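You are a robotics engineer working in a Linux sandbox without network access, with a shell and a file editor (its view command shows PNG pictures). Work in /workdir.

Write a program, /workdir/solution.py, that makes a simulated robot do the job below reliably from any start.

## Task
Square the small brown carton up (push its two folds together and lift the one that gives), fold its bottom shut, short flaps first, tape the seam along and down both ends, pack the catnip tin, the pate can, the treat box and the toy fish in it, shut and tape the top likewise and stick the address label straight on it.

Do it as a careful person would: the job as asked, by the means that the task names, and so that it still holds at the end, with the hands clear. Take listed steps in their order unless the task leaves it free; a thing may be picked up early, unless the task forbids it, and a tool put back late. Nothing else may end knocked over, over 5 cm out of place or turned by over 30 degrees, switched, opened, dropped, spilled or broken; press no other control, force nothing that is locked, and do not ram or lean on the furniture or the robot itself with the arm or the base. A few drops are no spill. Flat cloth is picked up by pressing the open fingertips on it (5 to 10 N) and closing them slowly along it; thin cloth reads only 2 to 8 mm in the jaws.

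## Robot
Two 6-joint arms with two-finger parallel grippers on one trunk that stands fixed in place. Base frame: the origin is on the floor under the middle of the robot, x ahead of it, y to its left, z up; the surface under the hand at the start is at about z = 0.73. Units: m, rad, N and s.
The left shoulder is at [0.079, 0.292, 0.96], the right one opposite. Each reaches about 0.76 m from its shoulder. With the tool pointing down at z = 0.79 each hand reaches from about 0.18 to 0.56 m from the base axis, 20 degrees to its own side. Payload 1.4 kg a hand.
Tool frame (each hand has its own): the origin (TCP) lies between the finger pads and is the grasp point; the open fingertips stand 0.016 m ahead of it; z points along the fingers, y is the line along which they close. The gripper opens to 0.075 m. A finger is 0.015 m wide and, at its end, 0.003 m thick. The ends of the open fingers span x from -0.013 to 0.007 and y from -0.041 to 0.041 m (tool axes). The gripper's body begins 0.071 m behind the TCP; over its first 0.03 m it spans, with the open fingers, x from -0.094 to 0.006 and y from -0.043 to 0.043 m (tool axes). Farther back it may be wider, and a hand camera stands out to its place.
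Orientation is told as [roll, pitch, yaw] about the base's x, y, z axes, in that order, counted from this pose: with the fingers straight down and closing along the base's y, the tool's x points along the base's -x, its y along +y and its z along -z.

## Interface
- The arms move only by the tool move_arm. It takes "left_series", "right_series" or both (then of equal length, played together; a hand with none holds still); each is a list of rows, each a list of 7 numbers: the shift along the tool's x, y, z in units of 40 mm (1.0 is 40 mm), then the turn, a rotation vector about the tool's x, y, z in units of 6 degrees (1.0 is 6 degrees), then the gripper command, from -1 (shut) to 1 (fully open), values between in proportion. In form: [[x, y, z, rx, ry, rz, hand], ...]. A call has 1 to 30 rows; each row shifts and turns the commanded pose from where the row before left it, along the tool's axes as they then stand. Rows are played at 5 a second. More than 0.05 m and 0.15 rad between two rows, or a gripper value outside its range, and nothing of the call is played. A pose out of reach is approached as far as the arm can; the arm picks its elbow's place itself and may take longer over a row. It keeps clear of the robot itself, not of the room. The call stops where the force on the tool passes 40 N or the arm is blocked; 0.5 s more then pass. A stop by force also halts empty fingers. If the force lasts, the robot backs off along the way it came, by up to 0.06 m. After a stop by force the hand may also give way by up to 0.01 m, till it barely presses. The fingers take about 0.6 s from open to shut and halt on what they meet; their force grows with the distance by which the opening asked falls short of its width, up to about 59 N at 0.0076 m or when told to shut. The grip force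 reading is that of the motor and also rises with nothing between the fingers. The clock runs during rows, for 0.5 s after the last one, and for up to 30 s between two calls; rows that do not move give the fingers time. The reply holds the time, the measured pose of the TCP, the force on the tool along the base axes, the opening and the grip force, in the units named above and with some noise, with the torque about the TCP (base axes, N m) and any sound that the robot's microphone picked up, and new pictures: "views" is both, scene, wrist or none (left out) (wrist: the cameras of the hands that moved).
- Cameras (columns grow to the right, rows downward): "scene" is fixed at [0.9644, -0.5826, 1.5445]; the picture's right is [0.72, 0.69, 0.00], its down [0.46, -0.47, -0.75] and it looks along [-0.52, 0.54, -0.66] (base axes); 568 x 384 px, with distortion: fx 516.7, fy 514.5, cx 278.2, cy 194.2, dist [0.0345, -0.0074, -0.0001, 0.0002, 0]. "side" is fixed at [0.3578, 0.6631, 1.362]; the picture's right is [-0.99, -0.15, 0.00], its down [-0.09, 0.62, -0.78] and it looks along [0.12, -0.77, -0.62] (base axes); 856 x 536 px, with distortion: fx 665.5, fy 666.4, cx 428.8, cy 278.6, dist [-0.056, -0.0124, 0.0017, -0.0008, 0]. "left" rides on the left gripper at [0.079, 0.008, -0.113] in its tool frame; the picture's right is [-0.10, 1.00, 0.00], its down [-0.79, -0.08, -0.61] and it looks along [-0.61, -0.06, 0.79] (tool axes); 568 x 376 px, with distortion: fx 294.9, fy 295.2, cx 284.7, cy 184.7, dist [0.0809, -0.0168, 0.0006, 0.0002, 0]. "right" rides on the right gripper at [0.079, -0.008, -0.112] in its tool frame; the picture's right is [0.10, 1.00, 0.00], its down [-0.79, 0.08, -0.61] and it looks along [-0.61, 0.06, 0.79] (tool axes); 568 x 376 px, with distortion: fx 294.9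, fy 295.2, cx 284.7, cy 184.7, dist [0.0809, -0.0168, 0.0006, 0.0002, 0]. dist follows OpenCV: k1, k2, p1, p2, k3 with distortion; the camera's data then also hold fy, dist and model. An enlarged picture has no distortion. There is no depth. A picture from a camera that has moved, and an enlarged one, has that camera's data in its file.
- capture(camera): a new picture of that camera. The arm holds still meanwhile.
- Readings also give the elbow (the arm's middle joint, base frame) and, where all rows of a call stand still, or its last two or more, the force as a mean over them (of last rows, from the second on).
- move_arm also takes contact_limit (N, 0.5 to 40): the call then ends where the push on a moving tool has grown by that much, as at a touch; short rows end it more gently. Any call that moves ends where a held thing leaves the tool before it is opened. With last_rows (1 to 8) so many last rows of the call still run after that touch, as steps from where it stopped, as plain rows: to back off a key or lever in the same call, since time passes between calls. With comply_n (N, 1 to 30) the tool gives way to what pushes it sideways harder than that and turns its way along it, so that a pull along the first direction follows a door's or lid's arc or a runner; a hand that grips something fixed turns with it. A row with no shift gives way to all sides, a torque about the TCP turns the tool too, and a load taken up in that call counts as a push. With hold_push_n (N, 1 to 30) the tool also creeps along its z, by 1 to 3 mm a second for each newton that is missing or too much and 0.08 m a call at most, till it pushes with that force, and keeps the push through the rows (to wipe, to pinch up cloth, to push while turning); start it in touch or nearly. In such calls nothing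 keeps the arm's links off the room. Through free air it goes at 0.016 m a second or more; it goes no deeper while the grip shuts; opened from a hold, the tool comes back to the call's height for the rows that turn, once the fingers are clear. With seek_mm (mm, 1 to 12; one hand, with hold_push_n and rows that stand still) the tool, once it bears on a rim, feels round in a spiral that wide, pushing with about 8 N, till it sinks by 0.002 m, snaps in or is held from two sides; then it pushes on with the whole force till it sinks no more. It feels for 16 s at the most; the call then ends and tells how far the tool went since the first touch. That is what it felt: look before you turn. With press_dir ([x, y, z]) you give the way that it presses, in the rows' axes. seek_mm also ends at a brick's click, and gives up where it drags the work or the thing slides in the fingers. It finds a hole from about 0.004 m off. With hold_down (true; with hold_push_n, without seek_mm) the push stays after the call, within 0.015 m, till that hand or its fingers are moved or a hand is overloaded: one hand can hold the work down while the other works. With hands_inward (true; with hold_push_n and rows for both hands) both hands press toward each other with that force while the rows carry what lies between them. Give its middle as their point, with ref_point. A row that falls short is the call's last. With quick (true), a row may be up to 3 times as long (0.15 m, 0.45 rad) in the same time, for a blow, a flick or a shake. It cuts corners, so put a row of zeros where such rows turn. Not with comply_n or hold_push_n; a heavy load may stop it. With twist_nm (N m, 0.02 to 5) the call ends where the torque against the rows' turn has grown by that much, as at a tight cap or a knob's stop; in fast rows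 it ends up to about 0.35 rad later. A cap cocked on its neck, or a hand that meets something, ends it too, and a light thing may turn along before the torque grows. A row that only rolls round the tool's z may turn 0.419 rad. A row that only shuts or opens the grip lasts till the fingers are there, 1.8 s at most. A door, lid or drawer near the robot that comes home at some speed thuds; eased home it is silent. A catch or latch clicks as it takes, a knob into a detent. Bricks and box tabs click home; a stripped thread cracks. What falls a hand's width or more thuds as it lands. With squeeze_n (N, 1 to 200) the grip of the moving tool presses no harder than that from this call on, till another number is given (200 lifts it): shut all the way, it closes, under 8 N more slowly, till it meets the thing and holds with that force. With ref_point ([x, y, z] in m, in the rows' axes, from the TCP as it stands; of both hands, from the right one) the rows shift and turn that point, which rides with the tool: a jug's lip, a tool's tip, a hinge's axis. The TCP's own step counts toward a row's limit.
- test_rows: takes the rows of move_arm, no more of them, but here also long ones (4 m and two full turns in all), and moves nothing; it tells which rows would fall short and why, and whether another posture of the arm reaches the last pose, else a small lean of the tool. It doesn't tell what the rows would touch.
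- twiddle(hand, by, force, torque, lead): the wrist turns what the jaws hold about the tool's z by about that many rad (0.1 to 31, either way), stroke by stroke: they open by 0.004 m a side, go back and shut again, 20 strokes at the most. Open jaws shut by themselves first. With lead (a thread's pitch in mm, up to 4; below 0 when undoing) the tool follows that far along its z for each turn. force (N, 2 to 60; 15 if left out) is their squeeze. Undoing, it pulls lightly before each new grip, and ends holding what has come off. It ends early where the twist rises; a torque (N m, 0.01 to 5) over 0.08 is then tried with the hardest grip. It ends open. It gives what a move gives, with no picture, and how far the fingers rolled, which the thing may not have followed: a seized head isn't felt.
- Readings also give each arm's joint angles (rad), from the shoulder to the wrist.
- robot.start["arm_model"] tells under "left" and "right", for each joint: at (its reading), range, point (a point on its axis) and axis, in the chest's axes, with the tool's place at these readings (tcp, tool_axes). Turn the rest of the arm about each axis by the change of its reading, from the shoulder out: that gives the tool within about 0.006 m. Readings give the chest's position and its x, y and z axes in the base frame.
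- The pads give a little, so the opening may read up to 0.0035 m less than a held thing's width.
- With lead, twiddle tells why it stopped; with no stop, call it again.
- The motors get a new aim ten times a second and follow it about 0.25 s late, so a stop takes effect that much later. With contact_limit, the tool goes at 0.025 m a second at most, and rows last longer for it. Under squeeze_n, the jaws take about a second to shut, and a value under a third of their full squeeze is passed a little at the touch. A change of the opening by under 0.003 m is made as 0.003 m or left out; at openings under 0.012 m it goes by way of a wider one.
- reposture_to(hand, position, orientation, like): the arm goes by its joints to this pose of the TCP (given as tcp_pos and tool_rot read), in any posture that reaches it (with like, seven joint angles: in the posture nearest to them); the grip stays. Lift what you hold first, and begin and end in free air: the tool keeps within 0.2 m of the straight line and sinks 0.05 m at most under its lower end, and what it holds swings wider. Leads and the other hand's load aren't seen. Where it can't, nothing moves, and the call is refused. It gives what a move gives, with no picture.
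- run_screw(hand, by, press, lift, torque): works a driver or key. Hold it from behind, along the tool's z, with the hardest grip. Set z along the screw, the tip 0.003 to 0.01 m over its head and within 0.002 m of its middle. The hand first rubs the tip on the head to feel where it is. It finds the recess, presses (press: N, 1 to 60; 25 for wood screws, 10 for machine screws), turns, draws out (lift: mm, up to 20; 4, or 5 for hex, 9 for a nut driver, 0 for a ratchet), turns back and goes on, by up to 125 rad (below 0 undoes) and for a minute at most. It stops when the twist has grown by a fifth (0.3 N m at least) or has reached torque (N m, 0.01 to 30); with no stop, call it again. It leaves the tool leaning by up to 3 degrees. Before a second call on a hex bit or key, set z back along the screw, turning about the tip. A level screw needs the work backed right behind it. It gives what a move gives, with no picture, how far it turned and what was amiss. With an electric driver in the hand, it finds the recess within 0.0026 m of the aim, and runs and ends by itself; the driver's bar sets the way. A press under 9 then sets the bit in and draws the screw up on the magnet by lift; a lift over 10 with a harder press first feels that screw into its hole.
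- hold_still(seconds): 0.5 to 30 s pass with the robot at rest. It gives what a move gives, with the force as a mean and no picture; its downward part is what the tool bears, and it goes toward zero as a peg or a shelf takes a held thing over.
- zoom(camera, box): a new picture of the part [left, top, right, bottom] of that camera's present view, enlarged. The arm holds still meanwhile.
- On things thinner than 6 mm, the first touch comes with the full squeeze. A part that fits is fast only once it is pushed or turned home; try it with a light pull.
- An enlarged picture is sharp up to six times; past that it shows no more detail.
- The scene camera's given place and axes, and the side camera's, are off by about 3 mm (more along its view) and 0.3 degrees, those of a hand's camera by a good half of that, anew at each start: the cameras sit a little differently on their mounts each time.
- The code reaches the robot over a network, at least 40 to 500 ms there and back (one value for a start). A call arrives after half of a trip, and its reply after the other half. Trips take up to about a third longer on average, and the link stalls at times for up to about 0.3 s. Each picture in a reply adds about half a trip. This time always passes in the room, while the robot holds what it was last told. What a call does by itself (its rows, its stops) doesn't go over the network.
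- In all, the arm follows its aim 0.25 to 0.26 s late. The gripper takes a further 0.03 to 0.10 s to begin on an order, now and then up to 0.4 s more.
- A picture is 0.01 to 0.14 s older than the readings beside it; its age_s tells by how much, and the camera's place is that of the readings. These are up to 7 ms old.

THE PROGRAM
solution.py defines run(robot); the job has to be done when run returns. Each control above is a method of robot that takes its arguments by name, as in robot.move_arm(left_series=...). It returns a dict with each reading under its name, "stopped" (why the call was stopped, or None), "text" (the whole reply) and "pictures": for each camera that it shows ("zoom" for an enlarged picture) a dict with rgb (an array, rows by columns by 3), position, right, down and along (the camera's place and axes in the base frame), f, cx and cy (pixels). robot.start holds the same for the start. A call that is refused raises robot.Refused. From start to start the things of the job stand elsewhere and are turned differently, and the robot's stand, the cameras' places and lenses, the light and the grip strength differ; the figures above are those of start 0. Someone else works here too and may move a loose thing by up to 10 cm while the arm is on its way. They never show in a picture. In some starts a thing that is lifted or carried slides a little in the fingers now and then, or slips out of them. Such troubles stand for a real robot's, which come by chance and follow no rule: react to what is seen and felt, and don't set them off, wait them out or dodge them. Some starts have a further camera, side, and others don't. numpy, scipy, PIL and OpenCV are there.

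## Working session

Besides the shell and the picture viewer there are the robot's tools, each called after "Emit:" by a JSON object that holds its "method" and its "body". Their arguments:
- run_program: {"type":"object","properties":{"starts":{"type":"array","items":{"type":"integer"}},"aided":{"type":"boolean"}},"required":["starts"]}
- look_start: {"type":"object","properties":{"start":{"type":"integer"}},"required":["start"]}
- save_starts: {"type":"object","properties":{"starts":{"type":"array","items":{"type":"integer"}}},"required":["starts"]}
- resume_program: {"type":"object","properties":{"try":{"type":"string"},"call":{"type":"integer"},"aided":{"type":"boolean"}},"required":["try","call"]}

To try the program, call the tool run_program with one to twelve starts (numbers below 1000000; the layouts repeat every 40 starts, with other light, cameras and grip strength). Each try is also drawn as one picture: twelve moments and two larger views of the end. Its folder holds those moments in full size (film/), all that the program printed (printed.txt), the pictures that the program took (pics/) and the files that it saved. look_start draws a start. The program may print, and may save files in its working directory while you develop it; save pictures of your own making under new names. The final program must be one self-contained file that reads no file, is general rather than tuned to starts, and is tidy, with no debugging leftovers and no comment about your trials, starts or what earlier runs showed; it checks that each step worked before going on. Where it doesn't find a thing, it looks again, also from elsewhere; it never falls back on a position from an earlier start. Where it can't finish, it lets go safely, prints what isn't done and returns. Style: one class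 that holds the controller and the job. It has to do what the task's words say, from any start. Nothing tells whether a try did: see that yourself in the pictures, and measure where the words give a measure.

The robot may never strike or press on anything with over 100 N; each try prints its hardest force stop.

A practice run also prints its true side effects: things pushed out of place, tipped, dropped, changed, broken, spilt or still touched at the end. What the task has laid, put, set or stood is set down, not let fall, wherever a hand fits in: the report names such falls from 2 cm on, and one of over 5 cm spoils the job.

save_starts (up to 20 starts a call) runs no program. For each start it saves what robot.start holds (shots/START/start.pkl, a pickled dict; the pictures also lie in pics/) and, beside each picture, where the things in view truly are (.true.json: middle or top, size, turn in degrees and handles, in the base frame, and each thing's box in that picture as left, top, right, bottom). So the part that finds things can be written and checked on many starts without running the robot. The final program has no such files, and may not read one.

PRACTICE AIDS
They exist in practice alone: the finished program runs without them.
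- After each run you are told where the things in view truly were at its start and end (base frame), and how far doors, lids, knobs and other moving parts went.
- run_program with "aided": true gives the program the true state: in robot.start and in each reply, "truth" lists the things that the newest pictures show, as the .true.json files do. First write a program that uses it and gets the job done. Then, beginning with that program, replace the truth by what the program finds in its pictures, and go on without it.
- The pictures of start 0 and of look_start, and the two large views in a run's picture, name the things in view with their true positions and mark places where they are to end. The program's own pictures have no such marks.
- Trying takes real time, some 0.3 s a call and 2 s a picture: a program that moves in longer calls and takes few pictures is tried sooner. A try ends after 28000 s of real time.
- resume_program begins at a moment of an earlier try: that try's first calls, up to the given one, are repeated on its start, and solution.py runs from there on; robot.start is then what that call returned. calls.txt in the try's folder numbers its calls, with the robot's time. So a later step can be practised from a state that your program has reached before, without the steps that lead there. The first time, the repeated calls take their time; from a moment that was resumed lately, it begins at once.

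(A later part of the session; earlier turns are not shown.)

```bash
cd /workdir && cat src/20_pictures.py src/50_control.py src/55_planning.py src/60_looking.py
```

```text
# ---------------------------------------------------------------- pictures

def stated_pose(picture):
    axes = np.stack([picture["right"], picture["down"], picture["along"]], 1)
    return pose(picture["position"], Rotation.from_matrix(axes).as_matrix())


def rays(picture, pixels):
    """Rays through pixels, in the camera's axes."""
    lens = np.array([[picture["f"], 0, picture["cx"]], [0, picture.get("fy", picture["f"]), picture["cy"]],
                     [0, 0, 1]])
    xy = cv2.undistortPoints(np.asarray(pixels, float).reshape(-1, 1, 2), lens,
                             np.asarray(picture.get("dist", np.zeros(5)), float)).reshape(-1, 2)
    return np.c_[xy, np.ones(len(xy))]


def project(picture, points):
    """Pixels of points; those behind or far beside the camera fall outside the picture."""
    p = apply(inverse(picture["pose"]), points)
    depth = np.maximum(p[..., 2], 1e-4)
    x, y = p[..., 0] / depth, p[..., 1] / depth
    k1, k2, p1, p2 = picture.get("dist", np.zeros(5))[:4]
    x, y = np.clip(x, -4, 4), np.clip(y, -4, 4)
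    r2 = np.minimum(x * x + y * y, 2.0)
    gain = 1 + k1 * r2 + k2 * r2 * r2
    u = x * gain + 2 * p1 * x * y + p2 * (r2 + 2 * x * x)
    v = y * gain + 2 * p2 * x * y + p1 * (r2 + 2 * y * y)
    return np.stack([picture["f"] * u + picture["cx"], picture.get("fy", picture["f"]) * v + picture["cy"]], -1)


def mat_mask(rgb):
    hue, sat, val = cv2.split(cv2.cvtColor(cv2.GaussianBlur(rgb, (0, 0), 1.2), cv2.COLOR_RGB2HSV))
    return ((hue > 52) & (hue < 90) & (sat > 30) & (sat < 190) & (val > 25)).astype(np.uint8)


def grid_ridges(picture):
    """Rays to points on the mat's lines, and the normal of the plane through each bit of line."""
    mask = cv2.morphologyEx(mat_mask(picture["rgb"]), cv2.MORPH_CLOSE, np.ones((3, 3)))
    mask = cv2.erode(mask, np.ones((9, 9)), borderValue=0) > 0
    if mask.sum() < 500:
        return None
    grey = cv2.GaussianBlur(np.log(picture["rgb"].astype(np.float32).sum(2) + 20), (0, 0), 1.3)
    gx, gy = (cv2.Sobel(grey, cv2.CV_32F, *order) / 8 for order in ((1, 0), (0, 1)))
    xx, yy, xy = (cv2.Sobel(grey, cv2.CV_32F, *order) / 4 for order in ((2, 0), (0, 2), (1, 1)))
    a, b, c = (cv2.GaussianBlur(term * mask, (0, 0), 3.5)
               for term in (xx * xx + xy * xy, xy * (xx + yy), yy * yy + xy * xy))
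    angle = np.arctan2(2 * b, a - c) / 2
    nx, ny = np.cos(angle), np.sin(angle)
    curve = xx * nx * nx + 2 * xy * nx * ny + yy * ny * ny
    step = -(gx * nx + gy * ny) / np.minimum(curve, -1e-6)
    noise = np.median(np.abs(xx + yy - curve)[mask])
    on = mask & (curve < -max(4 * noise, 0.002)) & (abs(step) < 0.55) & (np.hypot(2 * b, a - c) > (a + c) / 2)
    if on.sum() < 150:
        return None
    pixels = np.argwhere(on)[:, ::-1] + np.c_[nx[on], ny[on]] * step[on][:, None]
    to_points = rays(picture, pixels)
    normals = np.cross(to_points, rays(picture, pixels + np.c_[-ny[on], nx[on]]))
    return to_points, normals / np.linalg.norm(normals, axis=1)[:, None]


def pose_on_grid(picture, guess, pivot):
    """Camera pose that puts the mat's lines on multiples of GRID, and its information matrix.

    The guess may be turned some degrees about `pivot`; the nearest grid cell is taken.
    """
    ridges = grid_ridges(picture)
    if ridges is None:
        return None
    to_points, normals = ridges
    R, each = guess[:3, :3], np.arange(len(normals))
    for scale in (0.15, 0.1, 0.07, 0.05, 0.04, 0.03, 0.03):
        n = normals @ R.T
        runs = np.argmin(abs(n[:, :2]), 1)
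        error, slope = n[each, runs], np.cross(n, np.eye(3)[runs])
        weight = (abs(n[each, 1 - runs]) > 0.3) / (1 + (error / scale) ** 2) ** 2
        R = rot(np.linalg.solve(slope.T @ (slope * weight[:, None]) + np.eye(3) / 2, -slope.T @ (weight * error))) @ R
    steep = -(to_points @ R.T)[:, 2] / np.linalg.norm(to_points, axis=1)
    keep = (abs(error) < 0.12) & (steep > 0.35)
    to_points, axis, steep, each = to_points[keep], 1 - runs[keep], steep[keep], np.arange(keep.sum())
    if min((axis == 0).sum(), (axis == 1).sum()) < 50:
        return None
    eye = pivot + R @ guess[:3, :3].T @ (guess[:3, 3] - pivot)
    d = to_points @ R.T
    heights = eye[2] - MAT + np.arange(-0.03, 0.03, 0.001)
    waves = np.exp(2j * np.pi / GRID * (eye[axis] - heights[:, None] * d[each, axis] / d[:, 2])) * steep ** 2
    phases = np.array([waves[:, axis == a].sum(1) for a in (0, 1)])
    best = np.argmax(abs(phases).sum(0))
    eye = np.r_[eye[:2] - np.angle(phases[:, best]) * GRID / (2 * np.pi), MAT + heights[best]]
    for scale in (6, 4, 3, 2, 1.5, 1, 0.7, 0.7, 0.7):
        d, height = to_points @ R.T, eye[2] - MAT
        aside = np.round((eye[axis] - height * d[each, axis] / d[:, 2]) / GRID) * GRID - eye[axis]
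        n = (np.eye(3)[axis] * height + np.outer(aside, Z)) / np.hypot(height, aside)[:, None]
        gain = picture["f"] / np.linalg.norm((n @ R)[:, :2], axis=1)
        error = (n * d).sum(1) * gain
        slope = np.c_[np.cross(d, n), -n * d[:, 2:] / height] * gain[:, None]
        weight = 1 / (1 + (error / scale) ** 2) ** 2
        information = slope.T @ (slope * weight[:, None]) + np.eye(6)
        step = np.linalg.solve(information, -slope.T @ (weight * error))
        R, eye = rot(step[:3]) @ R, eye + step[3:]
    return (pose(eye, R), information) if np.mean(abs(error) < 1) > 0.75 else None


class Packer:
    """The controller of both arms and the job that they do."""

    def __init__(self, robot):
        self.robot = robot
        self.reply = robot.start
        self.command = {h: read_pose(self.reply, h) for h in HANDS}
        self.goal = {h: joints_for(h, self.command[h]) for h in HANDS}
        self.opening = {h: FULL_OPENING for h in HANDS}
        self.drift = {h: np.zeros(6) for h in HANDS}  # the way each joint last moved, -1 to 1
        self.trim = {h: np.zeros(6) for h in HANDS}
        self.push = {}  # by hand: a force to exert, and its place in the tool's frame
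        self.carried = {}  # by hand: a thing's name, and the tool's pose in that thing's frame
        self.errors = {h: np.zeros(16) for h in HANDS}
        self.mount = {h: inverse(self.command[h]) @ stated_pose(self.reply["pictures"][h]) for h in HANDS}
        self.things = {}
        self.solids = {"table": [(pose((0.7, 0, MAT - 0.02)), vec(0.55, 1, 0.02))],
                       "stand": [(pose((0, 0, 0.83)), vec(0.15, 0.45, 0.035)), (pose((-0.04, 0, 1.2)), vec(0.03, 0.03, 0.35))]}
        self.front, self.side = 0.15, 0.6  # the mat's near and left edges
        self.shear, self.flaps = 0.035, np.zeros((2, 4))
        self.carton_seen, self.taped, self.gun_rest = False, False, None

    # ------------------------------------------------------------ where the hands are

    def effort(self, hand, q):
        """Joint torques for what the hand carries and pushes."""
        forces = [self.push[hand]] if hand in self.push else []
        if hand in self.carried:
            name, grasp = self.carried[hand]
            forces.append((WEIGHT[name] * Z, apply(inverse(grasp), GUN_BALANCE * (name == GUN))))
        return sum((force @ jacobian(hand, q, point)[:3] for force, point in forces), np.zeros(6))

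    def joints(self, hand):
        q = joints_for(hand, read_pose(self.reply, hand))
        return q - BACKLASH * self.drift[hand] - FLEX * self.effort(hand, q)

    def here(self, hand):
        """Where the tool truly is."""
        return true_pose(hand, self.joints(hand), self.errors[hand])

    def aim(self, hand):
        """Where the tool was last sent."""
        return true_pose(hand, self.goal[hand], self.errors[hand])

    def solve(self, hand, T):
        return true_joints(hand, T, self.errors[hand])

    # ------------------------------------------------------------ moving

    def order(self, hand, q):
        """The pose to command so that the joints come to rest at q."""
        step = q - self.goal[hand]
        drift = np.clip(self.drift[hand] + step / 0.004, -1, 1)
        self.trim[hand] = self.trim[hand] * np.exp(-abs(step) / 0.3 - abs(drift - self.drift[hand]))
        self.goal[hand], self.drift[hand] = q, drift
        weight, effort = own_weight(hand, q), self.effort(hand, q)
        friction = FRICTION + FRICTION_PER_NM * abs(weight) + BACKLASH
        lead = SAG * weight + effort * (1 / STIFFNESS + FLEX) + 0.9 * friction * drift + self.trim[hand]
        return chain(hand, np.clip(q + lead, JOINT_LOW, JOINT_HIGH))[0]

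    def send(self, tracks, again=3, **options):
        """Play joint tracks of equal length, one entry a row.

        Card that slides between the jaws ends a call as if it had been dropped; the rest is then played anew,
        and each step checks for itself what its hand holds.
        """
        self.carton_seen = False
        rows, entry_of_row = {h: [] for h in tracks}, []
        for index, entries in enumerate(zip(*tracks.values())):
            orders = {h: self.order(h, q) for h, q in zip(tracks, entries)}
            parts = 1 + int(max(max(np.divide(apart(self.command[h], T), (0.048, 0.145))) for h, T in orders.items()))
            entry_of_row += [index] * parts
            for hand, T in orders.items():
                begin = self.command[hand]
                for part in range(1, parts + 1):
                    reached = blend(begin, T, part / parts)
                    step = inverse(self.command[hand]) @ reached
                    grip = -1 if hand in self.carried else np.clip(2 * self.opening[hand] / FULL_OPENING - 1, -1, 1)
                    rows[hand].append(np.r_[step[:3, 3] / 0.04, rotvec(step[:3, :3]) / np.radians(6), grip].tolist())
                    self.command[hand] = reached
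        for first in range(0, len(entry_of_row), 30):
            self.reply = self.robot.move_arm(**{h + "_series": r[first:first + 30] for h, r in rows.items()}, **options)
            stop = self.reply["stopped"] or "out of reach" * ("out of reach" in self.reply["text"])
            if not stop:
                continue
            self.take_up(tracks, anchored="now the measured one" in stop)
            row = re.search(r"row (\d+)", stop)
            if "left the tool" not in stop or not again:
                raise Trouble(f"a move did not finish: {stop}")
            index = entry_of_row[min(first + int(row[1]), len(entry_of_row)) - 1] if row else -1
            return self.send({h: track[index:] for h, track in tracks.items()}, again - 1, **options)

    def take_up(self, hands, anchored):
        """Go on from where a stopped call has left the hands."""
        for hand in hands:
            self.drift[hand], self.trim[hand] = np.zeros(6), np.zeros(6)
            self.command[hand], self.goal[hand] = read_pose(self.reply, hand), self.joints(hand)
            if not anchored:
                with contextlib.suppress(self.robot.Refused):
                    self.robot.reposture_to(hand=hand, position=self.reply[hand + "_tcp_pos"],
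                                            orientation=self.reply[hand + "_tool_rot"])

    def move(self, speed=0.12, **paths):
        """Take each named hand in straight lines through a pose or a list of poses, in step."""
        paths = {h: [self.aim(h)] + (p if isinstance(p, list) else [p]) for h, p in paths.items()}
        tracks = {h: [] for h in paths}
        for leg in range(len(next(iter(paths.values()))) - 1):
            length = max(max(np.multiply(apart(p[leg], p[leg + 1]), (1, 0.25))) for p in paths.values())
            count = max(1, int(np.ceil(length / (0.2 * speed) - 0.01)))
            for hand, p in paths.items():
                tracks[hand] += [self.solve(hand, blend(p[leg], p[leg + 1], (i + 1) / count)) for i in range(count)]
        self.send(tracks)

    def turn_joints(self, **ends):
        count = 2 + int(max(np.max(abs(q - self.goal[h])) for h, q in ends.items()) / 0.1)
        self.send({h: np.linspace(self.goal[h], q, count + 1)[1:] for h, q in ends.items()})

    def stay(self, *hands, rows=1, **options):
        """Give the hands time, and their present push and opening."""
        self.send({h: [self.goal[h]] * rows for h in hands}, **options)

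    def settle(self, *hands, point=TIP * Z, within=0.0015, tries=4):
        """Work off what friction has left between a point of each tool and its aim.

        Joints go on in their last direction where that will do, as turning one back is less exact.
        """
        scale = vec(1, 1, 1, 0.07, 0.07, 0.07)
        for _ in range(tries):
            late = []
            for hand in hands:
                here, aim, q = self.here(hand), self.aim(hand), self.joints(hand)
                error = scale * np.r_[apply(aim, point) - apply(here, point), rotvec(aim[:3, :3] @ here[:3, :3].T)]
                if np.linalg.norm(error) < within:
                    continue
                way = np.where(self.drift[hand] < 0, -1.0, 1.0)
                J = scale[:, None] * jacobian(hand, q, point) * way
                steps = nnls(np.vstack([np.c_[J, -J], np.diag([0.03] * 6 + [0.12] * 6)]), np.r_[error, np.zeros(12)])[0]
                onward, back = np.minimum(steps[:6], 0.04), np.minimum(steps[6:], 0.04)
                turned = back > 0.0025
                self.trim[hand] = np.where(turned, q - self.goal[hand] - way * back, self.trim[hand] + way * onward)
                self.drift[hand] = np.where(turned, -way, np.where(onward > 0.001, way, self.drift[hand]))
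                late.append(hand)
            if not late:
                return
            self.stay(*late)

    def grip(self, squeeze=200, **openings):
        """Set the jaws of each named hand and give them time."""
        self.opening.update(openings)
        self.stay(*openings, rows=2, squeeze_n=squeeze)

    def jaws(self, hand):
        return self.reply[hand + "_opening"]

    def lag(self, hand):
        """From where the fingertips are to where they were sent."""
        return apply(self.aim(hand), TIP * Z) - apply(self.here(hand), TIP * Z)

    # ------------------------------------------------------------ choosing poses and ways

    def posture(self, hand, T):
        """Joint angles for a pose, good enough for planning."""
        errors = self.errors[hand]
        return joints_for(hand, shifted(T, -errors[6:9] - errors[12:15])) - errors[:6]

    def margin(self, hand, *poses):
        """How far the joints keep from their limits in all of these poses."""
        return min(joint_margin(self.posture(hand, T)) for T in poses)

    def held_balls(self, hand):
        if hand not in self.carried:
            return np.zeros((0, 4))
        name, grasp = self.carried[hand]
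        if name == GUN:
            return placed(inverse(grasp), GUN_BALLS)
        middle, half = PARTS[name][0]
        return placed(inverse(grasp), outline(2 * half[0], 2 * half[1], middle[2] - half[2]))

    def balls(self, hand, q=None):
        errors = self.errors[hand]
        opening = GRIPPED[self.carried[hand][0]] if hand in self.carried else self.opening[hand]
        carried = np.vstack([hand_balls(hand, opening), self.held_balls(hand)])
        balls = arm_balls(hand, (self.goal[hand] if q is None else q) + errors[:6], carried)
        return balls + np.r_[errors[6:9] + errors[12:15], 0]

    def boxes(self, *but):
        """Everything that is in the way, the table first."""
        return stacked([box for name, boxes in self.solids.items() if name not in but for box in boxes])

    def ease(self, hand, poses, boxes, arms=(), least=-np.inf):
        """1 where the joints and the arm have all the room they need in these poses, under 0 where they have none.

        The fingertips and what they hold may touch the table. The reckoning is cut short once it is under `least`.
        """
        postures = [self.posture(hand, T) for T in poses]
        ease = min(1, min(map(joint_margin, postures)) / EASY_MARGIN)
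        for q in postures:
            if ease <= least:
                break
            balls = self.balls(hand, q)
            gaps = ball_gaps(balls, boxes)
            gaps[0, :12] += np.repeat((1, 0.018, 0.008), 4)
            gaps[0, HAND_BALLS:-LINK_BALLS] = 1
            ease = min(ease, min([gaps.min()] + [gap_between(balls, arm) for arm in arms]) / EASY_GAP)
        return ease

    @staticmethod
    def best(rate, *choices, enough=0.97):
        """The best rating and the picks that give it, one from each list; the first that are good `enough` will do."""
        top, chosen = -np.inf, None
        for picks in itertools.product(*choices):
            rating = rate(top + 0.02, *picks)
            if rating > top + 0.02:
                top, chosen = rating, picks
            if top >= enough:
                break
        return top, chosen

    def pick(self, hand, plan, *choices, but=(), arms=(), enough=0.97):
        """The choices for which `plan` gives the easiest poses."""
        boxes = self.boxes(*but)
        ease, picks = self.best(lambda least, *p: self.ease(hand, plan(*p), boxes, arms, least), *choices, enough=enough)
        self.note("pick", hand, round(ease, 2), picks)  #dev
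        require(ease >= 0, f"the {hand} arm has no room for its next move")
        return picks

    def way_room(self, hand, stops, boxes, arm, least):
        """By how much an arm has more room than it needs on its way through these postures."""
        legs = [np.linspace(a, b, 1 + int(abs(b - a) @ JOINT_REACH / 0.015), endpoint=False) for a, b in zip(stops, stops[1:])]
        way = np.vstack(legs + [stops[-1]])

        def gap(q):
            balls = self.balls(hand, q)
            return min(ball_gaps(balls, boxes).min(), gap_between(balls, arm))

        count = np.arange(len(way))
        needs = np.minimum(np.minimum(gap(way[0]) + 0.002 * count, gap(way[-1]) + 0.002 * count[::-1]) - 0.004, 0.025)
        room = np.inf
        for i in np.argsort(count % 4, kind="stable"):
            room = min(room, gap(way[i]) - needs[i])
            if room <= least:
                break
        return room

    def travel(self, hand, target):
        """Take a hand to a pose or a posture, round whatever is in the way."""
        begin, end = self.goal[hand], self.solve(hand, target) if target.ndim == 2 else target
        boxes, arm = self.boxes(), self.balls(OTHER[hand])
        lifts = [lift * vec(0, -1, 0, 0, 0, 0) for lift in (0, 0.15, 0.3, 0.5, 0.8)]
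        detours = np.random.default_rng(0).normal(vec(0, -0.3, 0, 0, 0, 0), 0.4, (200, 6))
        ways = [[begin + a, end + b] for a in lifts for b in lifts] + [[(begin + end) / 2 + d] for d in detours[:100]]
        ways += [[begin + a / 2, end + b / 2] for a, b in zip(detours, detours[::-1])]
        ways = [np.array([begin, *np.clip(way, JOINT_LOW, JOINT_HIGH), end]) for way in ways]
        most, chosen = -np.inf, None
        for stops in sorted(ways, key=lambda stops: np.linalg.norm(np.diff(stops, axis=0) * JOINT_REACH, axis=1).sum()):
            room = self.way_room(hand, stops, boxes, arm, most)
            if room > most:
                most, chosen = room, stops
            if most >= 0:
                break
        if most < 0: self.note("travel", hand, "room", most)  #dev
        require(most > -0.02, f"the {hand} arm finds no free way")
        legs = [np.linspace(a, b, 2 + int(abs(b - a).max() / 0.1))[1:] for a, b in zip(chosen, chosen[1:])]
        self.send({hand: np.vstack(legs)})

    def park(self, *hands):
        for hand in hands:
            if not np.allclose(self.goal[hand], PARKED * MIRROR[hand]):
                self.travel(hand, PARKED * MIRROR[hand])

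    # ------------------------------------------------------------ looking and calibrating

    def look(self, hand):
        """A picture of a hand's camera with its true pose."""
        self.stay(hand, views="wrist")
        return dict(self.reply["pictures"][hand], pose=self.here(hand) @ self.mount[hand], camera=hand)

    def viewpoint(self, hand, eye, target):
        """An easy tool pose that has the camera at `eye` and `target` in view beyond the fingers."""
        sight = unit(np.subtract(target, eye))
        poses = []
        for angle in np.arange(0, 2 * np.pi, 0.15):
            R = rot(angle * sight) @ tool(Z, sight, np.cross(sight, X + Z))[:3, :3] @ rot(0.35 * Y)
            poses.append(pose(eye - R @ self.mount[hand][:3, 3], R))
        return max(poses, key=lambda T: min(self.margin(hand, T), 0.25)
                   - 0.02 * np.linalg.norm(joints_for(hand, T) - self.goal[hand]))

    def calibrate(self):
        """Look over the bench from many postures and fit each arm's errors to the mat's grid."""
        self.opening = {h: 0.0 for h in HANDS}
        sights, pictures = {h: [] for h in HANDS}, []
        for left, right in zip(SURVEY, SURVEY[::-1] * MIRROR[RIGHT]):
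            self.turn_joints(left=left, right=right)
            for hand in HANDS:
                picture = self.look(hand)
                pictures.append((picture, hand, self.joints(hand)))
                found = pose_on_grid(picture, picture["pose"], self.here(hand)[:3, 3])
                if found:
                    sights[hand].append((self.joints(hand), *found))
        self.sights = sights  #dev
        if min(map(len, sights.values())) < 4:
            raise Trouble("the mat's grid is not seen well enough to calibrate the arms")
        self.fit_arms(sights)
        return [dict(p, pose=true_pose(h, q, self.errors[h]) @ self.mount[h]) for p, h, q in pictures]

    def fit_arms(self, sights):
        slips = [(camera @ inverse(self.mount[h]) - chain(h, q)[0])[:2, 3] for h in HANDS for q, camera, _ in sights[h]]
        self.grid_shift = np.r_[np.angle(np.exp(2j * np.pi / GRID * np.array(slips)).sum(0)) * GRID / (2 * np.pi), 0]
        for hand in HANDS:
            self.errors[hand], self.mount[hand] = fit_arm(hand, sights[hand], self.mount[hand], self.grid_shift)
            self.note("calibration", hand, len(sights[hand]), (self.errors[hand] * 1000).round(), self.grid_shift, np.array([np.linalg.norm(wrap((true_pose(hand, q, self.errors[hand]) - c @ inverse(self.mount[hand]))[:3, 3], GRID)) * 1000 for q, c, _ in sights[hand]]).round(1))  #dev
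```

```bash
cd /workdir && cat src/70_goods.py src/90_job.py dev/devlib.py dev/f1.py
```

```text
    # ------------------------------------------------------------ carrying things

    def remember(self, name, T):
        self.things[name] = T
        self.solids[name] = (carton_panels(T, self.shear, self.flaps) if name == CARTON
                             else [(T @ pose(middle), vec(*half)) for middle, half in PARTS[name]])

    @contextlib.contextmanager
    def as_if_holding(self, hand, name, grasp):
        real, self.carried = self.carried, {**self.carried, hand: (name, grasp)}
        try:
            yield
        finally:
            self.carried = real

    def check_hold(self, hand):
        name, _ = self.carried[hand]
        if self.jaws(hand) < GRIPPED[name] / 2:
            del self.carried[hand]
            self.remember(name, self.things[name])
            raise Trouble(f"the {name} is not in the hand")

    def pick_up(self, hand, name, grasp):
        """Take a thing, after a last look at it from close by."""
        expected = self.things[name]
        self.travel(hand, shifted(expected @ grasp, HOVER * Z))
        self.see(name, hand)
        distance, angle = apart(expected, self.things[name])
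        require(distance < 0.015 and angle < 0.25, f"the {name} is not where it was")
        target = self.things[name] @ grasp
        self.move(**{hand: shifted(target, 0.03 * Z)})
        self.settle(hand, within=0.003)
        self.move(0.06, **{hand: target})
        self.settle(hand, tries=2)
        self.grip(200 if name == GUN else SOFT_SQUEEZE, **{hand: 0.0})
        self.carried[hand] = name, grasp
        del self.solids[name]
        self.move(0.06, **{hand: shifted(target, 0.03 * Z)})
        self.check_hold(hand)

    def put_down(self, hand, T):
        name, grasp = self.carried[hand]
        self.travel(hand, shifted(T @ grasp, 0.03 * Z))
        self.check_hold(hand)
        self.move(0.04, **{hand: shifted(T @ grasp, -0.002 * Z)})
        self.release(hand, T, 0.02)
        self.move(**{hand: shifted(T @ grasp, HOVER * Z)})

    def release(self, hand, T, play):
        name, _ = self.carried.pop(hand)
        self.remember(name, T)
        self.stay(hand)
        self.grip(**{hand: GRIPPED[name] + play})

    # ------------------------------------------------------------ the goods

    def packing_grasp(self, name, T):
        """How easily the right hand takes a thing at T in the way that packing needs, and that grasp."""
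        self.opening[RIGHT] = GRIPPED[name] + 0.022
        boxes = self.boxes(name)
        grasps = [grasp_on(name, yaw, STOWAGE[name][2]) for yaw in grasp_yaws(name)]
        ease, (grasp,) = self.best(lambda least, G: self.ease(RIGHT, hovering(T @ G), boxes, least=least), grasps, enough=0.7)
        return ease, grasp

    def is_aside(self, name):
        T = self.things[name]
        return T[1, 3] < min(-0.29, self.side - 0.73) and self.packing_grasp(name, T)[0] > 0.35

    def set_aside(self, name):
        """Take one of the goods to a free place on the right, or else nearer to the right arm."""
        T, boxes, options = self.things[name], self.boxes(name), []
        for hand in (RIGHT, LEFT):
            self.opening[hand] = GRIPPED[name] + 0.022

            def rate(least, askew, lean, tilt, yaw):
                return self.ease(hand, hovering(T @ grasp_on(name, yaw + askew, tilt, lean)), boxes, least=least)

            ease, picks = self.best(rate, (0,) if name in ROUND else (0, 0.35, -0.35), (0, 0.2, -0.2, 0.4, -0.4),
                                    (0, -0.2, 0.2, -0.4, -0.55, -0.7, -0.8, -0.88), grasp_yaws(name), enough=0.45)
            options.append((ease, hand, grasp_on(name, picks[3] + picks[0], picks[2], picks[1]), grasp_on(name, *picks[:1:-1])))
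            self.note("pick", name, hand, round(ease, 2), picks)  #dev
            if ease > 0.1:
                break
        ease, hand, grasp, aligned = max(options, key=lambda option: option[0])
        if ease < 0:
            return self.rake(name)
        edge = min(-0.31, self.side - 0.75)
        spots = sorted(itertools.product(np.arange(self.front + 0.05, 0.65, 0.03), np.arange(-0.7, 0.3, 0.03)),
                       key=lambda spot: np.hypot(spot[0] - 0.34, spot[1] + 0.45) + 2 * max(0, spot[1] - edge))
        others = self.boxes("table", name)

        def rate_place(least, spot, turn):
            place = level(*spot, MAT, yaw_of(T) + turn)
            room = min(ball_gaps(placed(place, outline(*SIZE[name][:2], 0.005)), others).min() / 0.04 - 0.4,
                       1 if spot[1] < edge else 0.2)
            room = room if room <= least else min(room, self.ease(hand, hovering(place @ aligned), boxes, least=least))
            return room if room <= max(least, 0.3) else min(room, max(self.packing_grasp(name, place)[0], 0.3))

        room, (spot, turn) = self.best(rate_place, spots, (0, -0.5, 0.5, -1, 1, -1.5, 1.5), enough=0.55)
        self.note("pick", "spot", round(room, 2), vec(*spot), turn)  #dev
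        require(room > 0, f"there is no free place for the {name}")
        self.pick_up(hand, name, grasp)
        self.carried[hand] = name, aligned
        self.put_down(hand, level(*spot, MAT, yaw_of(T) + turn))

    def rake(self, name):
        """Draw a thing that is too far to be gripped nearer, with the fingertips on its top."""
        top = self.things[name][:3, 3] + SIZE[name][2] * Z
        hand = LEFT if top[1] > 0 else RIGHT
        self.opening[hand] = 0.012
        outward = np.arctan2(top[1] - 0.3 * SIGN[hand], top[0] - 0.06)

        def plan(tilt, roll):
            T = level(*top, outward) @ tool(0 * Z, X * np.sin(tilt) - Z * np.cos(tilt), Y) @ level(0, 0, 0, roll)
            return [shifted(T, 0.03 * Z), T, shifted(T, -0.06 * heading(outward))]

        above, on, drawn = plan(*self.pick(hand, plan, (0.8, 0.9, 1.0, 1.1), (0, 0.5, -0.5), but=(name,), enough=0.4))
        self.travel(hand, above)
        self.push[hand] = -2.5 * Z, TIP * Z
        self.move(0.04, **{hand: [on, drawn]})
        self.push.clear()
        self.move(**{hand: shifted(drawn, HOVER * Z)})
        self.see(name, hand)

    def clear_mat(self):
        for name in sorted(SIZE, key=lambda name: np.linalg.norm(self.things[name][:2, 3] - (0.06, -0.3))):
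            self.achieve(lambda: self.is_aside(name), lambda: self.set_aside(name), tries=6, park=False)

    def way_out(self, T):
        """Poses of the right hand that lead up out of the carton from T, each nudged to where it has most room."""
        boxes, scale = self.boxes("table"), vec(1, 1, 0, 8, 8, 8)

        def nudged(T, x):
            return pose(T[:3, 3] + (x * scale)[:3], rot((x * scale)[3:]) @ T[:3, :3])

        def misfit(x, T):
            q = self.posture(RIGHT, nudged(T, x))
            room = np.r_[ball_gaps(self.balls(RIGHT, q), boxes).min(0), joint_margins(q) / 8]
            return np.r_[np.maximum(1 - room / EASY_GAP, 0) ** 2, 20 * x]

        way = [T, shifted(T, 0.02 * Z)]
        while way[-1][2, 3] < MAT + 0.235:
            T = shifted(way[-1], 0.02 * Z)
            way.append(nudged(T, least_squares(misfit, np.zeros(6), args=(T,), x_scale=0.005, max_nfev=12).x))
        self.note("pick", "way", [round(self.ease(RIGHT, [T], self.boxes(*SIZE)), 2) for T in way])  #dev
        g = ball_gaps(self.balls(RIGHT, self.posture(RIGHT, way[0])), stacked(self.solids[CARTON])); self.note("pick", (g.min(1) * 1000).round(), g.argmin(1), np.degrees(self.flaps).ravel())  #dev
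        return way

    def packing_ease(self, K, least):
        return self.ease(RIGHT, [T for name in STOWAGE for T in hovering(K @ stowed(name)[1])], self.boxes(CARTON, *SIZE), least=least)

    def stow(self, name):
        """Set one of the goods down on its place in the carton."""
        self.bring_carton(self.packing_ease, (0.38, -0.05), (-0.9, -0.75, -1.05))
        ease, grasp = self.packing_grasp(name, self.things[name])
        if ease < 0.1:
            return self.set_aside(name)
        self.pick_up(RIGHT, name, grasp)
        K = self.things[CARTON]
        self.see_carton()
        require(apart(K, self.things[CARTON])[0] < 0.02, "the carton is not where it was")
        place, target = (self.things[CARTON] @ T for T in stowed(name))
        way = self.way_out(target)
        self.travel(RIGHT, way[-1])
        self.check_hold(RIGHT)
        for stretch in (way[:6:-1], way[6:2:-1], way[2::-1]):
            self.settle(RIGHT, within=0.0025, tries=2)
            self.move(0.06, right=stretch)
            self.err("stow", RIGHT)  #dev
            require(np.linalg.norm(self.lag(RIGHT)) < 0.014, "the hand does not get into the carton")
        self.snap("in", K[:3, 3] + .1 * Z, .45, ("scene",))  #dev
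        self.release(RIGHT, place, 0.01)
        self.move(0.08, right=way[1:])

    def is_packed(self, name):
        return all(abs(apply(inverse(self.things[CARTON]), self.things[name][:3, 3])) < (LENGTH / 2, WIDTH / 2, 0.06))

    def pack(self):
        for name in STOWAGE:
            self.achieve(lambda: self.is_packed(name), lambda: self.stow(name), tries=6)

    # ------------------------------------------------------------ the job

    def back_off(self, park=True):
        """Take the hands off what they press or pinch, set down what they carry and park them."""
        working = [h for h in HANDS if h in self.push or CARTON in self.solids
                   and ball_gaps(self.balls(h), stacked(self.solids[CARTON])).min() < 0.004]
        self.push.clear()
        if working:
            self.opening.update({h: max(self.opening[h], 0.012) for h in working})
            self.move(0.08, **{h: [self.here(h), shifted(self.here(h) @ pose(-0.02 * Z), 0.03 * Z)] for h in working})
        for hand in sorted(HANDS, key=lambda h: h in self.carried):
            if hand in self.carried:
                self.put_down(hand, self.things[self.carried[hand][0]])
            if park:
                self.park(hand)

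    def achieve(self, done, act, tries=4, park=True):
        """Act until a check shows that a step is done."""
        complaint = "repeated tries had no effect"
        for _ in range(tries):
            if done():
                return
            for action in (act, lambda: self.back_off(park)):
                try:
                    action()
                except (Trouble, self.robot.Refused) as trouble:
                    complaint = str(trouble)
                    self.troubled(complaint)  #dev
        require(done(), complaint)


import pickle, base64, zlib, traceback
np.set_printoptions(precision=3, suppress=True, linewidth=220)
import os; MOCK=os.getcwd()=='/tmp/mock'
PATIENCE=1
OFF=vec(-.006,-.0045,0)
class Tap:
    """Counts calls, logs them, keeps the newest truth."""
    def __init__(s, robot): s.r=robot; s.start=robot.start; s.Refused=robot.Refused; s.n=0; s.truth={}; s.log=[]; s.owner=None; s.t=0
    def __getattr__(s, name):
        def f(**k):
            r=getattr(s.r,name)(**k); s.n+=1; s.t=r.get('time',s.t)
            if r.get('pictures'):
                for t in r.get('truth') or []: s.truth[t['name']]=dict(t,call=s.n)
            o=s.owner
            if 'time' in r: s.log.append(dict(n=s.n,r={a:b for a,b in r.items() if a not in('pictures','truth')},cmd=dict(o.command),goal=dict(o.goal),drift=dict(o.drift),moved=[h for h in HANDS if h+'_series' in k]))
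            odd=[l for l in r.get('text','').split('\n') if not l.startswith(('time','stops so far','left_','right_','chest','left joints allow','right joints allow','heard: rip')) and 'of its own' not in l and l.strip()]
            if odd and name!='capture': o.note('TEXT',' | '.join(odd)[:400])
            return r
        return f
class Dev(Packer):
    def __init__(s, robot):
        s.out=open('notes.txt','w'); tap=Tap(robot); tap.owner=s
        if STATE:
            s.__dict__.update(pickle.loads(zlib.decompress(base64.b64decode(STATE)))); s.robot=tap; tap.n=s.calls; s.reply=s.reply if MOCK else robot.start
        else: Packer.__init__(s,tap)
    def note(s,*a):
        a=[[round(float(y),2) if isinstance(y,float) else y for y in x] if isinstance(x,(list,tuple)) else x for x in a]
        print('[%d %.0fs]'%(s.robot.n,s.robot.t),*[round(float(x),4) if isinstance(x,float) else x for x in a],file=s.out,flush=True)
        if MOCK and a and isinstance(a[0],str) and a[0] in('near','RANGE','pick','travel','TROUBLE'): print(' ',s.robot.n,*a)
    def mark(s,name):
        s.reply=s.robot.hold_still(seconds=0.5); s.calls=s.robot.n
        d={k:v for k,v in s.__dict__.items() if k not in('robot','out')}
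        pickle.dump(d,open('ck_%s.pkl'%name,'wb')); s.note('MARK',name)
    def w(s,*p): return vec(*p)+np.round((s.grid_shift-OFF)/.05)*.05+OFF
    def snap(s,name,at=None,size=0.5,cams=('scene','side')):
        for c in cams:
            if at is None: p=s.robot.capture(camera=c)['pictures'][c]
            else:
                if not hasattr(s,'fixed'): s.fixed={}
                if c not in s.fixed:
                    p=s.robot.capture(camera=c)['pictures'][c]; s.fixed[c]=dict(p,pose=stated_pose(p),rgb=None,shape=p['rgb'].shape)
                p=s.fixed[c]; u,v=project(p,vec(*at)); H,W=p['shape'][:2]; r=min(W/2,p['f']*size/2/np.linalg.norm(p['pose'][:3,3]-at))
                u=np.clip(u,r,W-r); v=np.clip(v,r*H/W,H-r*H/W)
                p=s.robot.zoom(camera=c,box=[int(u-r),int(v-r*H/W),int(u+r),int(v+r*H/W)])['pictures']['zoom']
            cv2.imwrite('s%04d_%s_%s.jpg'%(s.robot.n,name,c),p['rgb'][:,:,::-1])
        s.tell(name,len(cams))
    def tell(s,name,back=2):
        T={k:t for k,t in s.robot.truth.items() if t['call']>s.robot.n-back}; o=[]
        for k,t in sorted(T.items()):
            k=k.replace('small brown carton','').strip()
            if 'now' in t: o.append('%s=%.0f'%(''.join(x[0] for x in k.split()[:2]),t['now']))
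            elif k in getattr(s,'watch',('','red tape gun')) or k not in('','red tape gun','inside','catnip tin','pate can','treat box','toy fish','address label','label feeder'): o.append('%s%s y%s t%s'%(k,t.get('centre'),t.get('yaw'),t.get('tilt')))
        s.note('SNAP',name,' '.join(o))
    def jaws(s,h): return .05 if MOCK else Packer.jaws(s,h)
    def roll(s,*a): return Packer.roll(s,*a)+'rip'*MOCK
    def here(s,h): return s.aim(h) if MOCK else Packer.here(s,h)
    def troubled(s,c):
        s.note('TROUBLE',c,' < '.join(x.split()[-1] for x in re.findall(r'line \d+, in \w+',traceback.format_exc())[::-1])); s.snap('trouble',(.45,.05,.85),.8,('scene',))
        s.troubles=getattr(s,'troubles',0)+1
        if s.troubles>=PATIENCE: raise KeyError('too much trouble')
    def furnish(s):
        old=dict(s.__dict__); tap=s.robot; tap.start=dict(s.reply,pictures={h:dict(position=[0,0,0],right=X,down=Y,along=Z) for h in HANDS}); Packer.__init__(s,tap)
        for k in ('command','goal','opening','drift','trim','errors','mount'): setattr(s,k,old[k])
        s.front,s.side=s.w(.285,.425,0)[:2]; s.solids['table']=[(pose((.7,-.3,MAT-.02)),vec(.44,.735,.02))]
        for k,T in {FEEDER:level(*s.w(.615,-.24,MAT),0),LABEL:level(*s.w(.59,-.24,.807),0),CARD:level(*s.w(.705,.07,MAT),0),GUN:level(*s.w(.396,.323,.761),.035),
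            TIN:level(*s.w(.368,-.196,MAT),0),CAN:level(*s.w(.418,-.288,MAT),0),BOX:level(*s.w(.448,-.195,MAT),.05),FISH:level(*s.w(.657,-.101,MAT),-.8),CARTON:pose(s.w(.46,.065,.738),np.stack([-Y,Z,-X],1))}.items(): s.remember(k,T)
        s.gun_home=s.things[GUN]; s.end='bottom'
    def send(s,tracks,*a,**o):
        W={}
        for h in tracks:
            q=min(tracks[h],key=joint_margin)
            if joint_margin(q)<0: s.note('RANGE',h,q.round(2))
        if MOCK and hasattr(s,'solids'):
            for i in range(len(next(iter(tracks.values())))):
                A={h:s.balls(h,tracks[h][i] if h in tracks else None) for h in HANDS}
                W['arms']=min(W.get('arms',1),gap_between(*A.values()))
                for h in tracks:
                    for k,b in s.solids.items():
                        if k!='carton': W[h+' '+k]=min(W.get(h+' '+k,1),ball_gaps(A[h][12:HAND_BALLS] if k=='table' or k in GRIPPED else A[h],stacked(b)).min())
            W={k:round(v*1000) for k,v in W.items() if v<.006}
            if W: s.note('near',W)
        Packer.send(s,tracks,*a,**o)
    def keep(s,name,p): pickle.dump(p,open('p_%s.pkl'%name,'wb')); return p
    def err(s,name,*hands):
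        for h in hands:
            A,B=s.here(h),s.aim(h); s.note(name,h,'tip',apply(A,TIP*Z),'err mm',((apply(A,TIP*Z)-apply(B,TIP*Z))*1000).round(1),'deg',np.degrees(rotvec(A[:3,:3]@B[:3,:3].T)).round(1),'F',s.reply[h+'_contact_force'],'open',s.reply[h+'_opening'])
def run(robot):
    s=Truthful(robot)
    try: experiment(s)
    except Exception:
        s.note('FAIL',' < '.join(re.findall(r'line \d+, in \w+',traceback.format_exc())[::-1]),traceback.format_exc().strip().split('\n')[-1]); s.err('end',*HANDS); s.snap('end',(.45,.05,.85),.8)
        if MOCK: print(traceback.format_exc()[-900:])
    pickle.dump(s.robot.log,open('log.pkl','wb'))
def truths(s,*cams):
    for c in cams: s.robot.capture(camera=c)
    return {k.replace('small brown carton','').strip():t for k,t in s.robot.truth.items() if t['call']>s.robot.n-len(cams)}
def carton_truth(s,T):
    th=[t['now'] if k!='back wall' else 180-t['now'] for k,t in T.items() if k.endswith('wall')]; th=np.radians(th[0] if th else 90); c,n,t=np.cos(th),np.sin(th),.00175
    W=dict(front=vec(0,0,0),left=vec(.105-.075*c+t*n,.075*n+t*(1+c),0),right=vec(-.105-.075*c-t*n,.075*n+t*(1-c),0),back=vec(-.15*c,.15*n+2*t,0)); m=sum(W.values())/4; P=[];Q=[]
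    for k,e in T.items():
        a=(k or 'front wall').split()
        if a[-1]=='wall': P.append(W[a[0]]-m); Q.append(e['centre'])
        if a[-1]=='flap': P.append(W[a[0]]-m+Z*(1 if a[1]=='top' else -1)*(.0507 if a[0] in('front','back') else .047)); Q.append(e['pivot'])
    P,Q=np.array(P),np.array(Q); R=Rotation.align_vectors(Q-Q.mean(0),P-P.mean(0))[0].as_matrix()
    K=pose(s.w(*(Q.mean(0)-R@P.mean(0))),R); A={k.replace('small brown carton ',''):t for k,t in s.robot.truth.items()}
    F=np.radians([[A.get('%s %s flap'%(a,e),{}).get('now',0) for a in ('front','left','back','right')] for e in ('top','bottom')])
    if s.end=='bottom': K,F=K@pose(R=rot(np.pi*Y)),F[::-1,[0,3,2,1]]
    else: th=np.pi-th; F[1]=np.pi/2
    old=s.things.get(CARTON,pose(R=np.stack([-Y,Z,-X],1)))
    if (K[2,1]<0 if th<.3 else np.trace(K[:3,:2].T@old[:3,:2])<0): K,F=K@level(0,0,0,np.pi),np.roll(F,2,axis=1)
    return K,th,F
def thing_truth(s,name,t):
    yaw=np.radians(t['yaw'])
    if name==GUN: return level(*s.w(*t['handles'][0]),yaw)
    if name in(LABEL,): return level(*s.w(*t['centre']),yaw+np.pi/2)
    old=yaw_of(s.things[name]) if name in s.things else 0
    return level(*s.w(*t['centre'][:2],t['foot_top_z'][0]),old if name in ROUND else old+wrap(yaw+np.pi/2*(name!=FISH)-old,np.pi))
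class Truthful(Dev):
    def see_carton(s):
        if not MOCK and not s.carton_seen:
            K,s.shear,s.flaps=carton_truth(s,truths(s,'scene',LEFT)); s.remember(CARTON,K); s.note('carton',K[:3,3],'yaw %.0f up %.2f shear %.0f'%(np.degrees(yaw_of(K)),K[2,2],np.degrees(s.shear)),np.degrees(s.flaps).round().astype(int).ravel())
        s.carton_seen=True; return True
    def see(s,name,hand):
        if MOCK: return
        k='red tape gun' if name==GUN else name
        for c in (hand,'scene'):
            T=truths(s,c)
            if k in T: return s.remember(name,thing_truth(s,name,T[k]))
    def see_gun_in_hand(s):
        if MOCK: return
        G=s.carried[LEFT][1]; t=truths(s,LEFT)['red tape gun']; a,b=apply(G@inverse(s.here(LEFT)),[s.w(*t['handles'][0]),s.w(*t['centre'])]); ang=-np.arctan2((b-a)[2],(b-a)[0])
        s.carried[LEFT]=GUN,inverse(pose(a*[1,0,1],rot(ang*Y)))@G; s.note('grip',np.degrees(ang),a)
    def see_tape(s): return True
def experiment(s):
    s.furnish(); s.watch=()
    for n in ('clear_mat','square_up','stand_up','close_end','turn_over','pack','close_end'):
        if n=='turn_over': s.end='top'; s.carton_seen=False
        if MOCK: print(n)
        getattr(s,n)(); s.mark(n+s.end[0])
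    s.lay_gun(s.gun_home); s.park(LEFT); s.mark('all')
```

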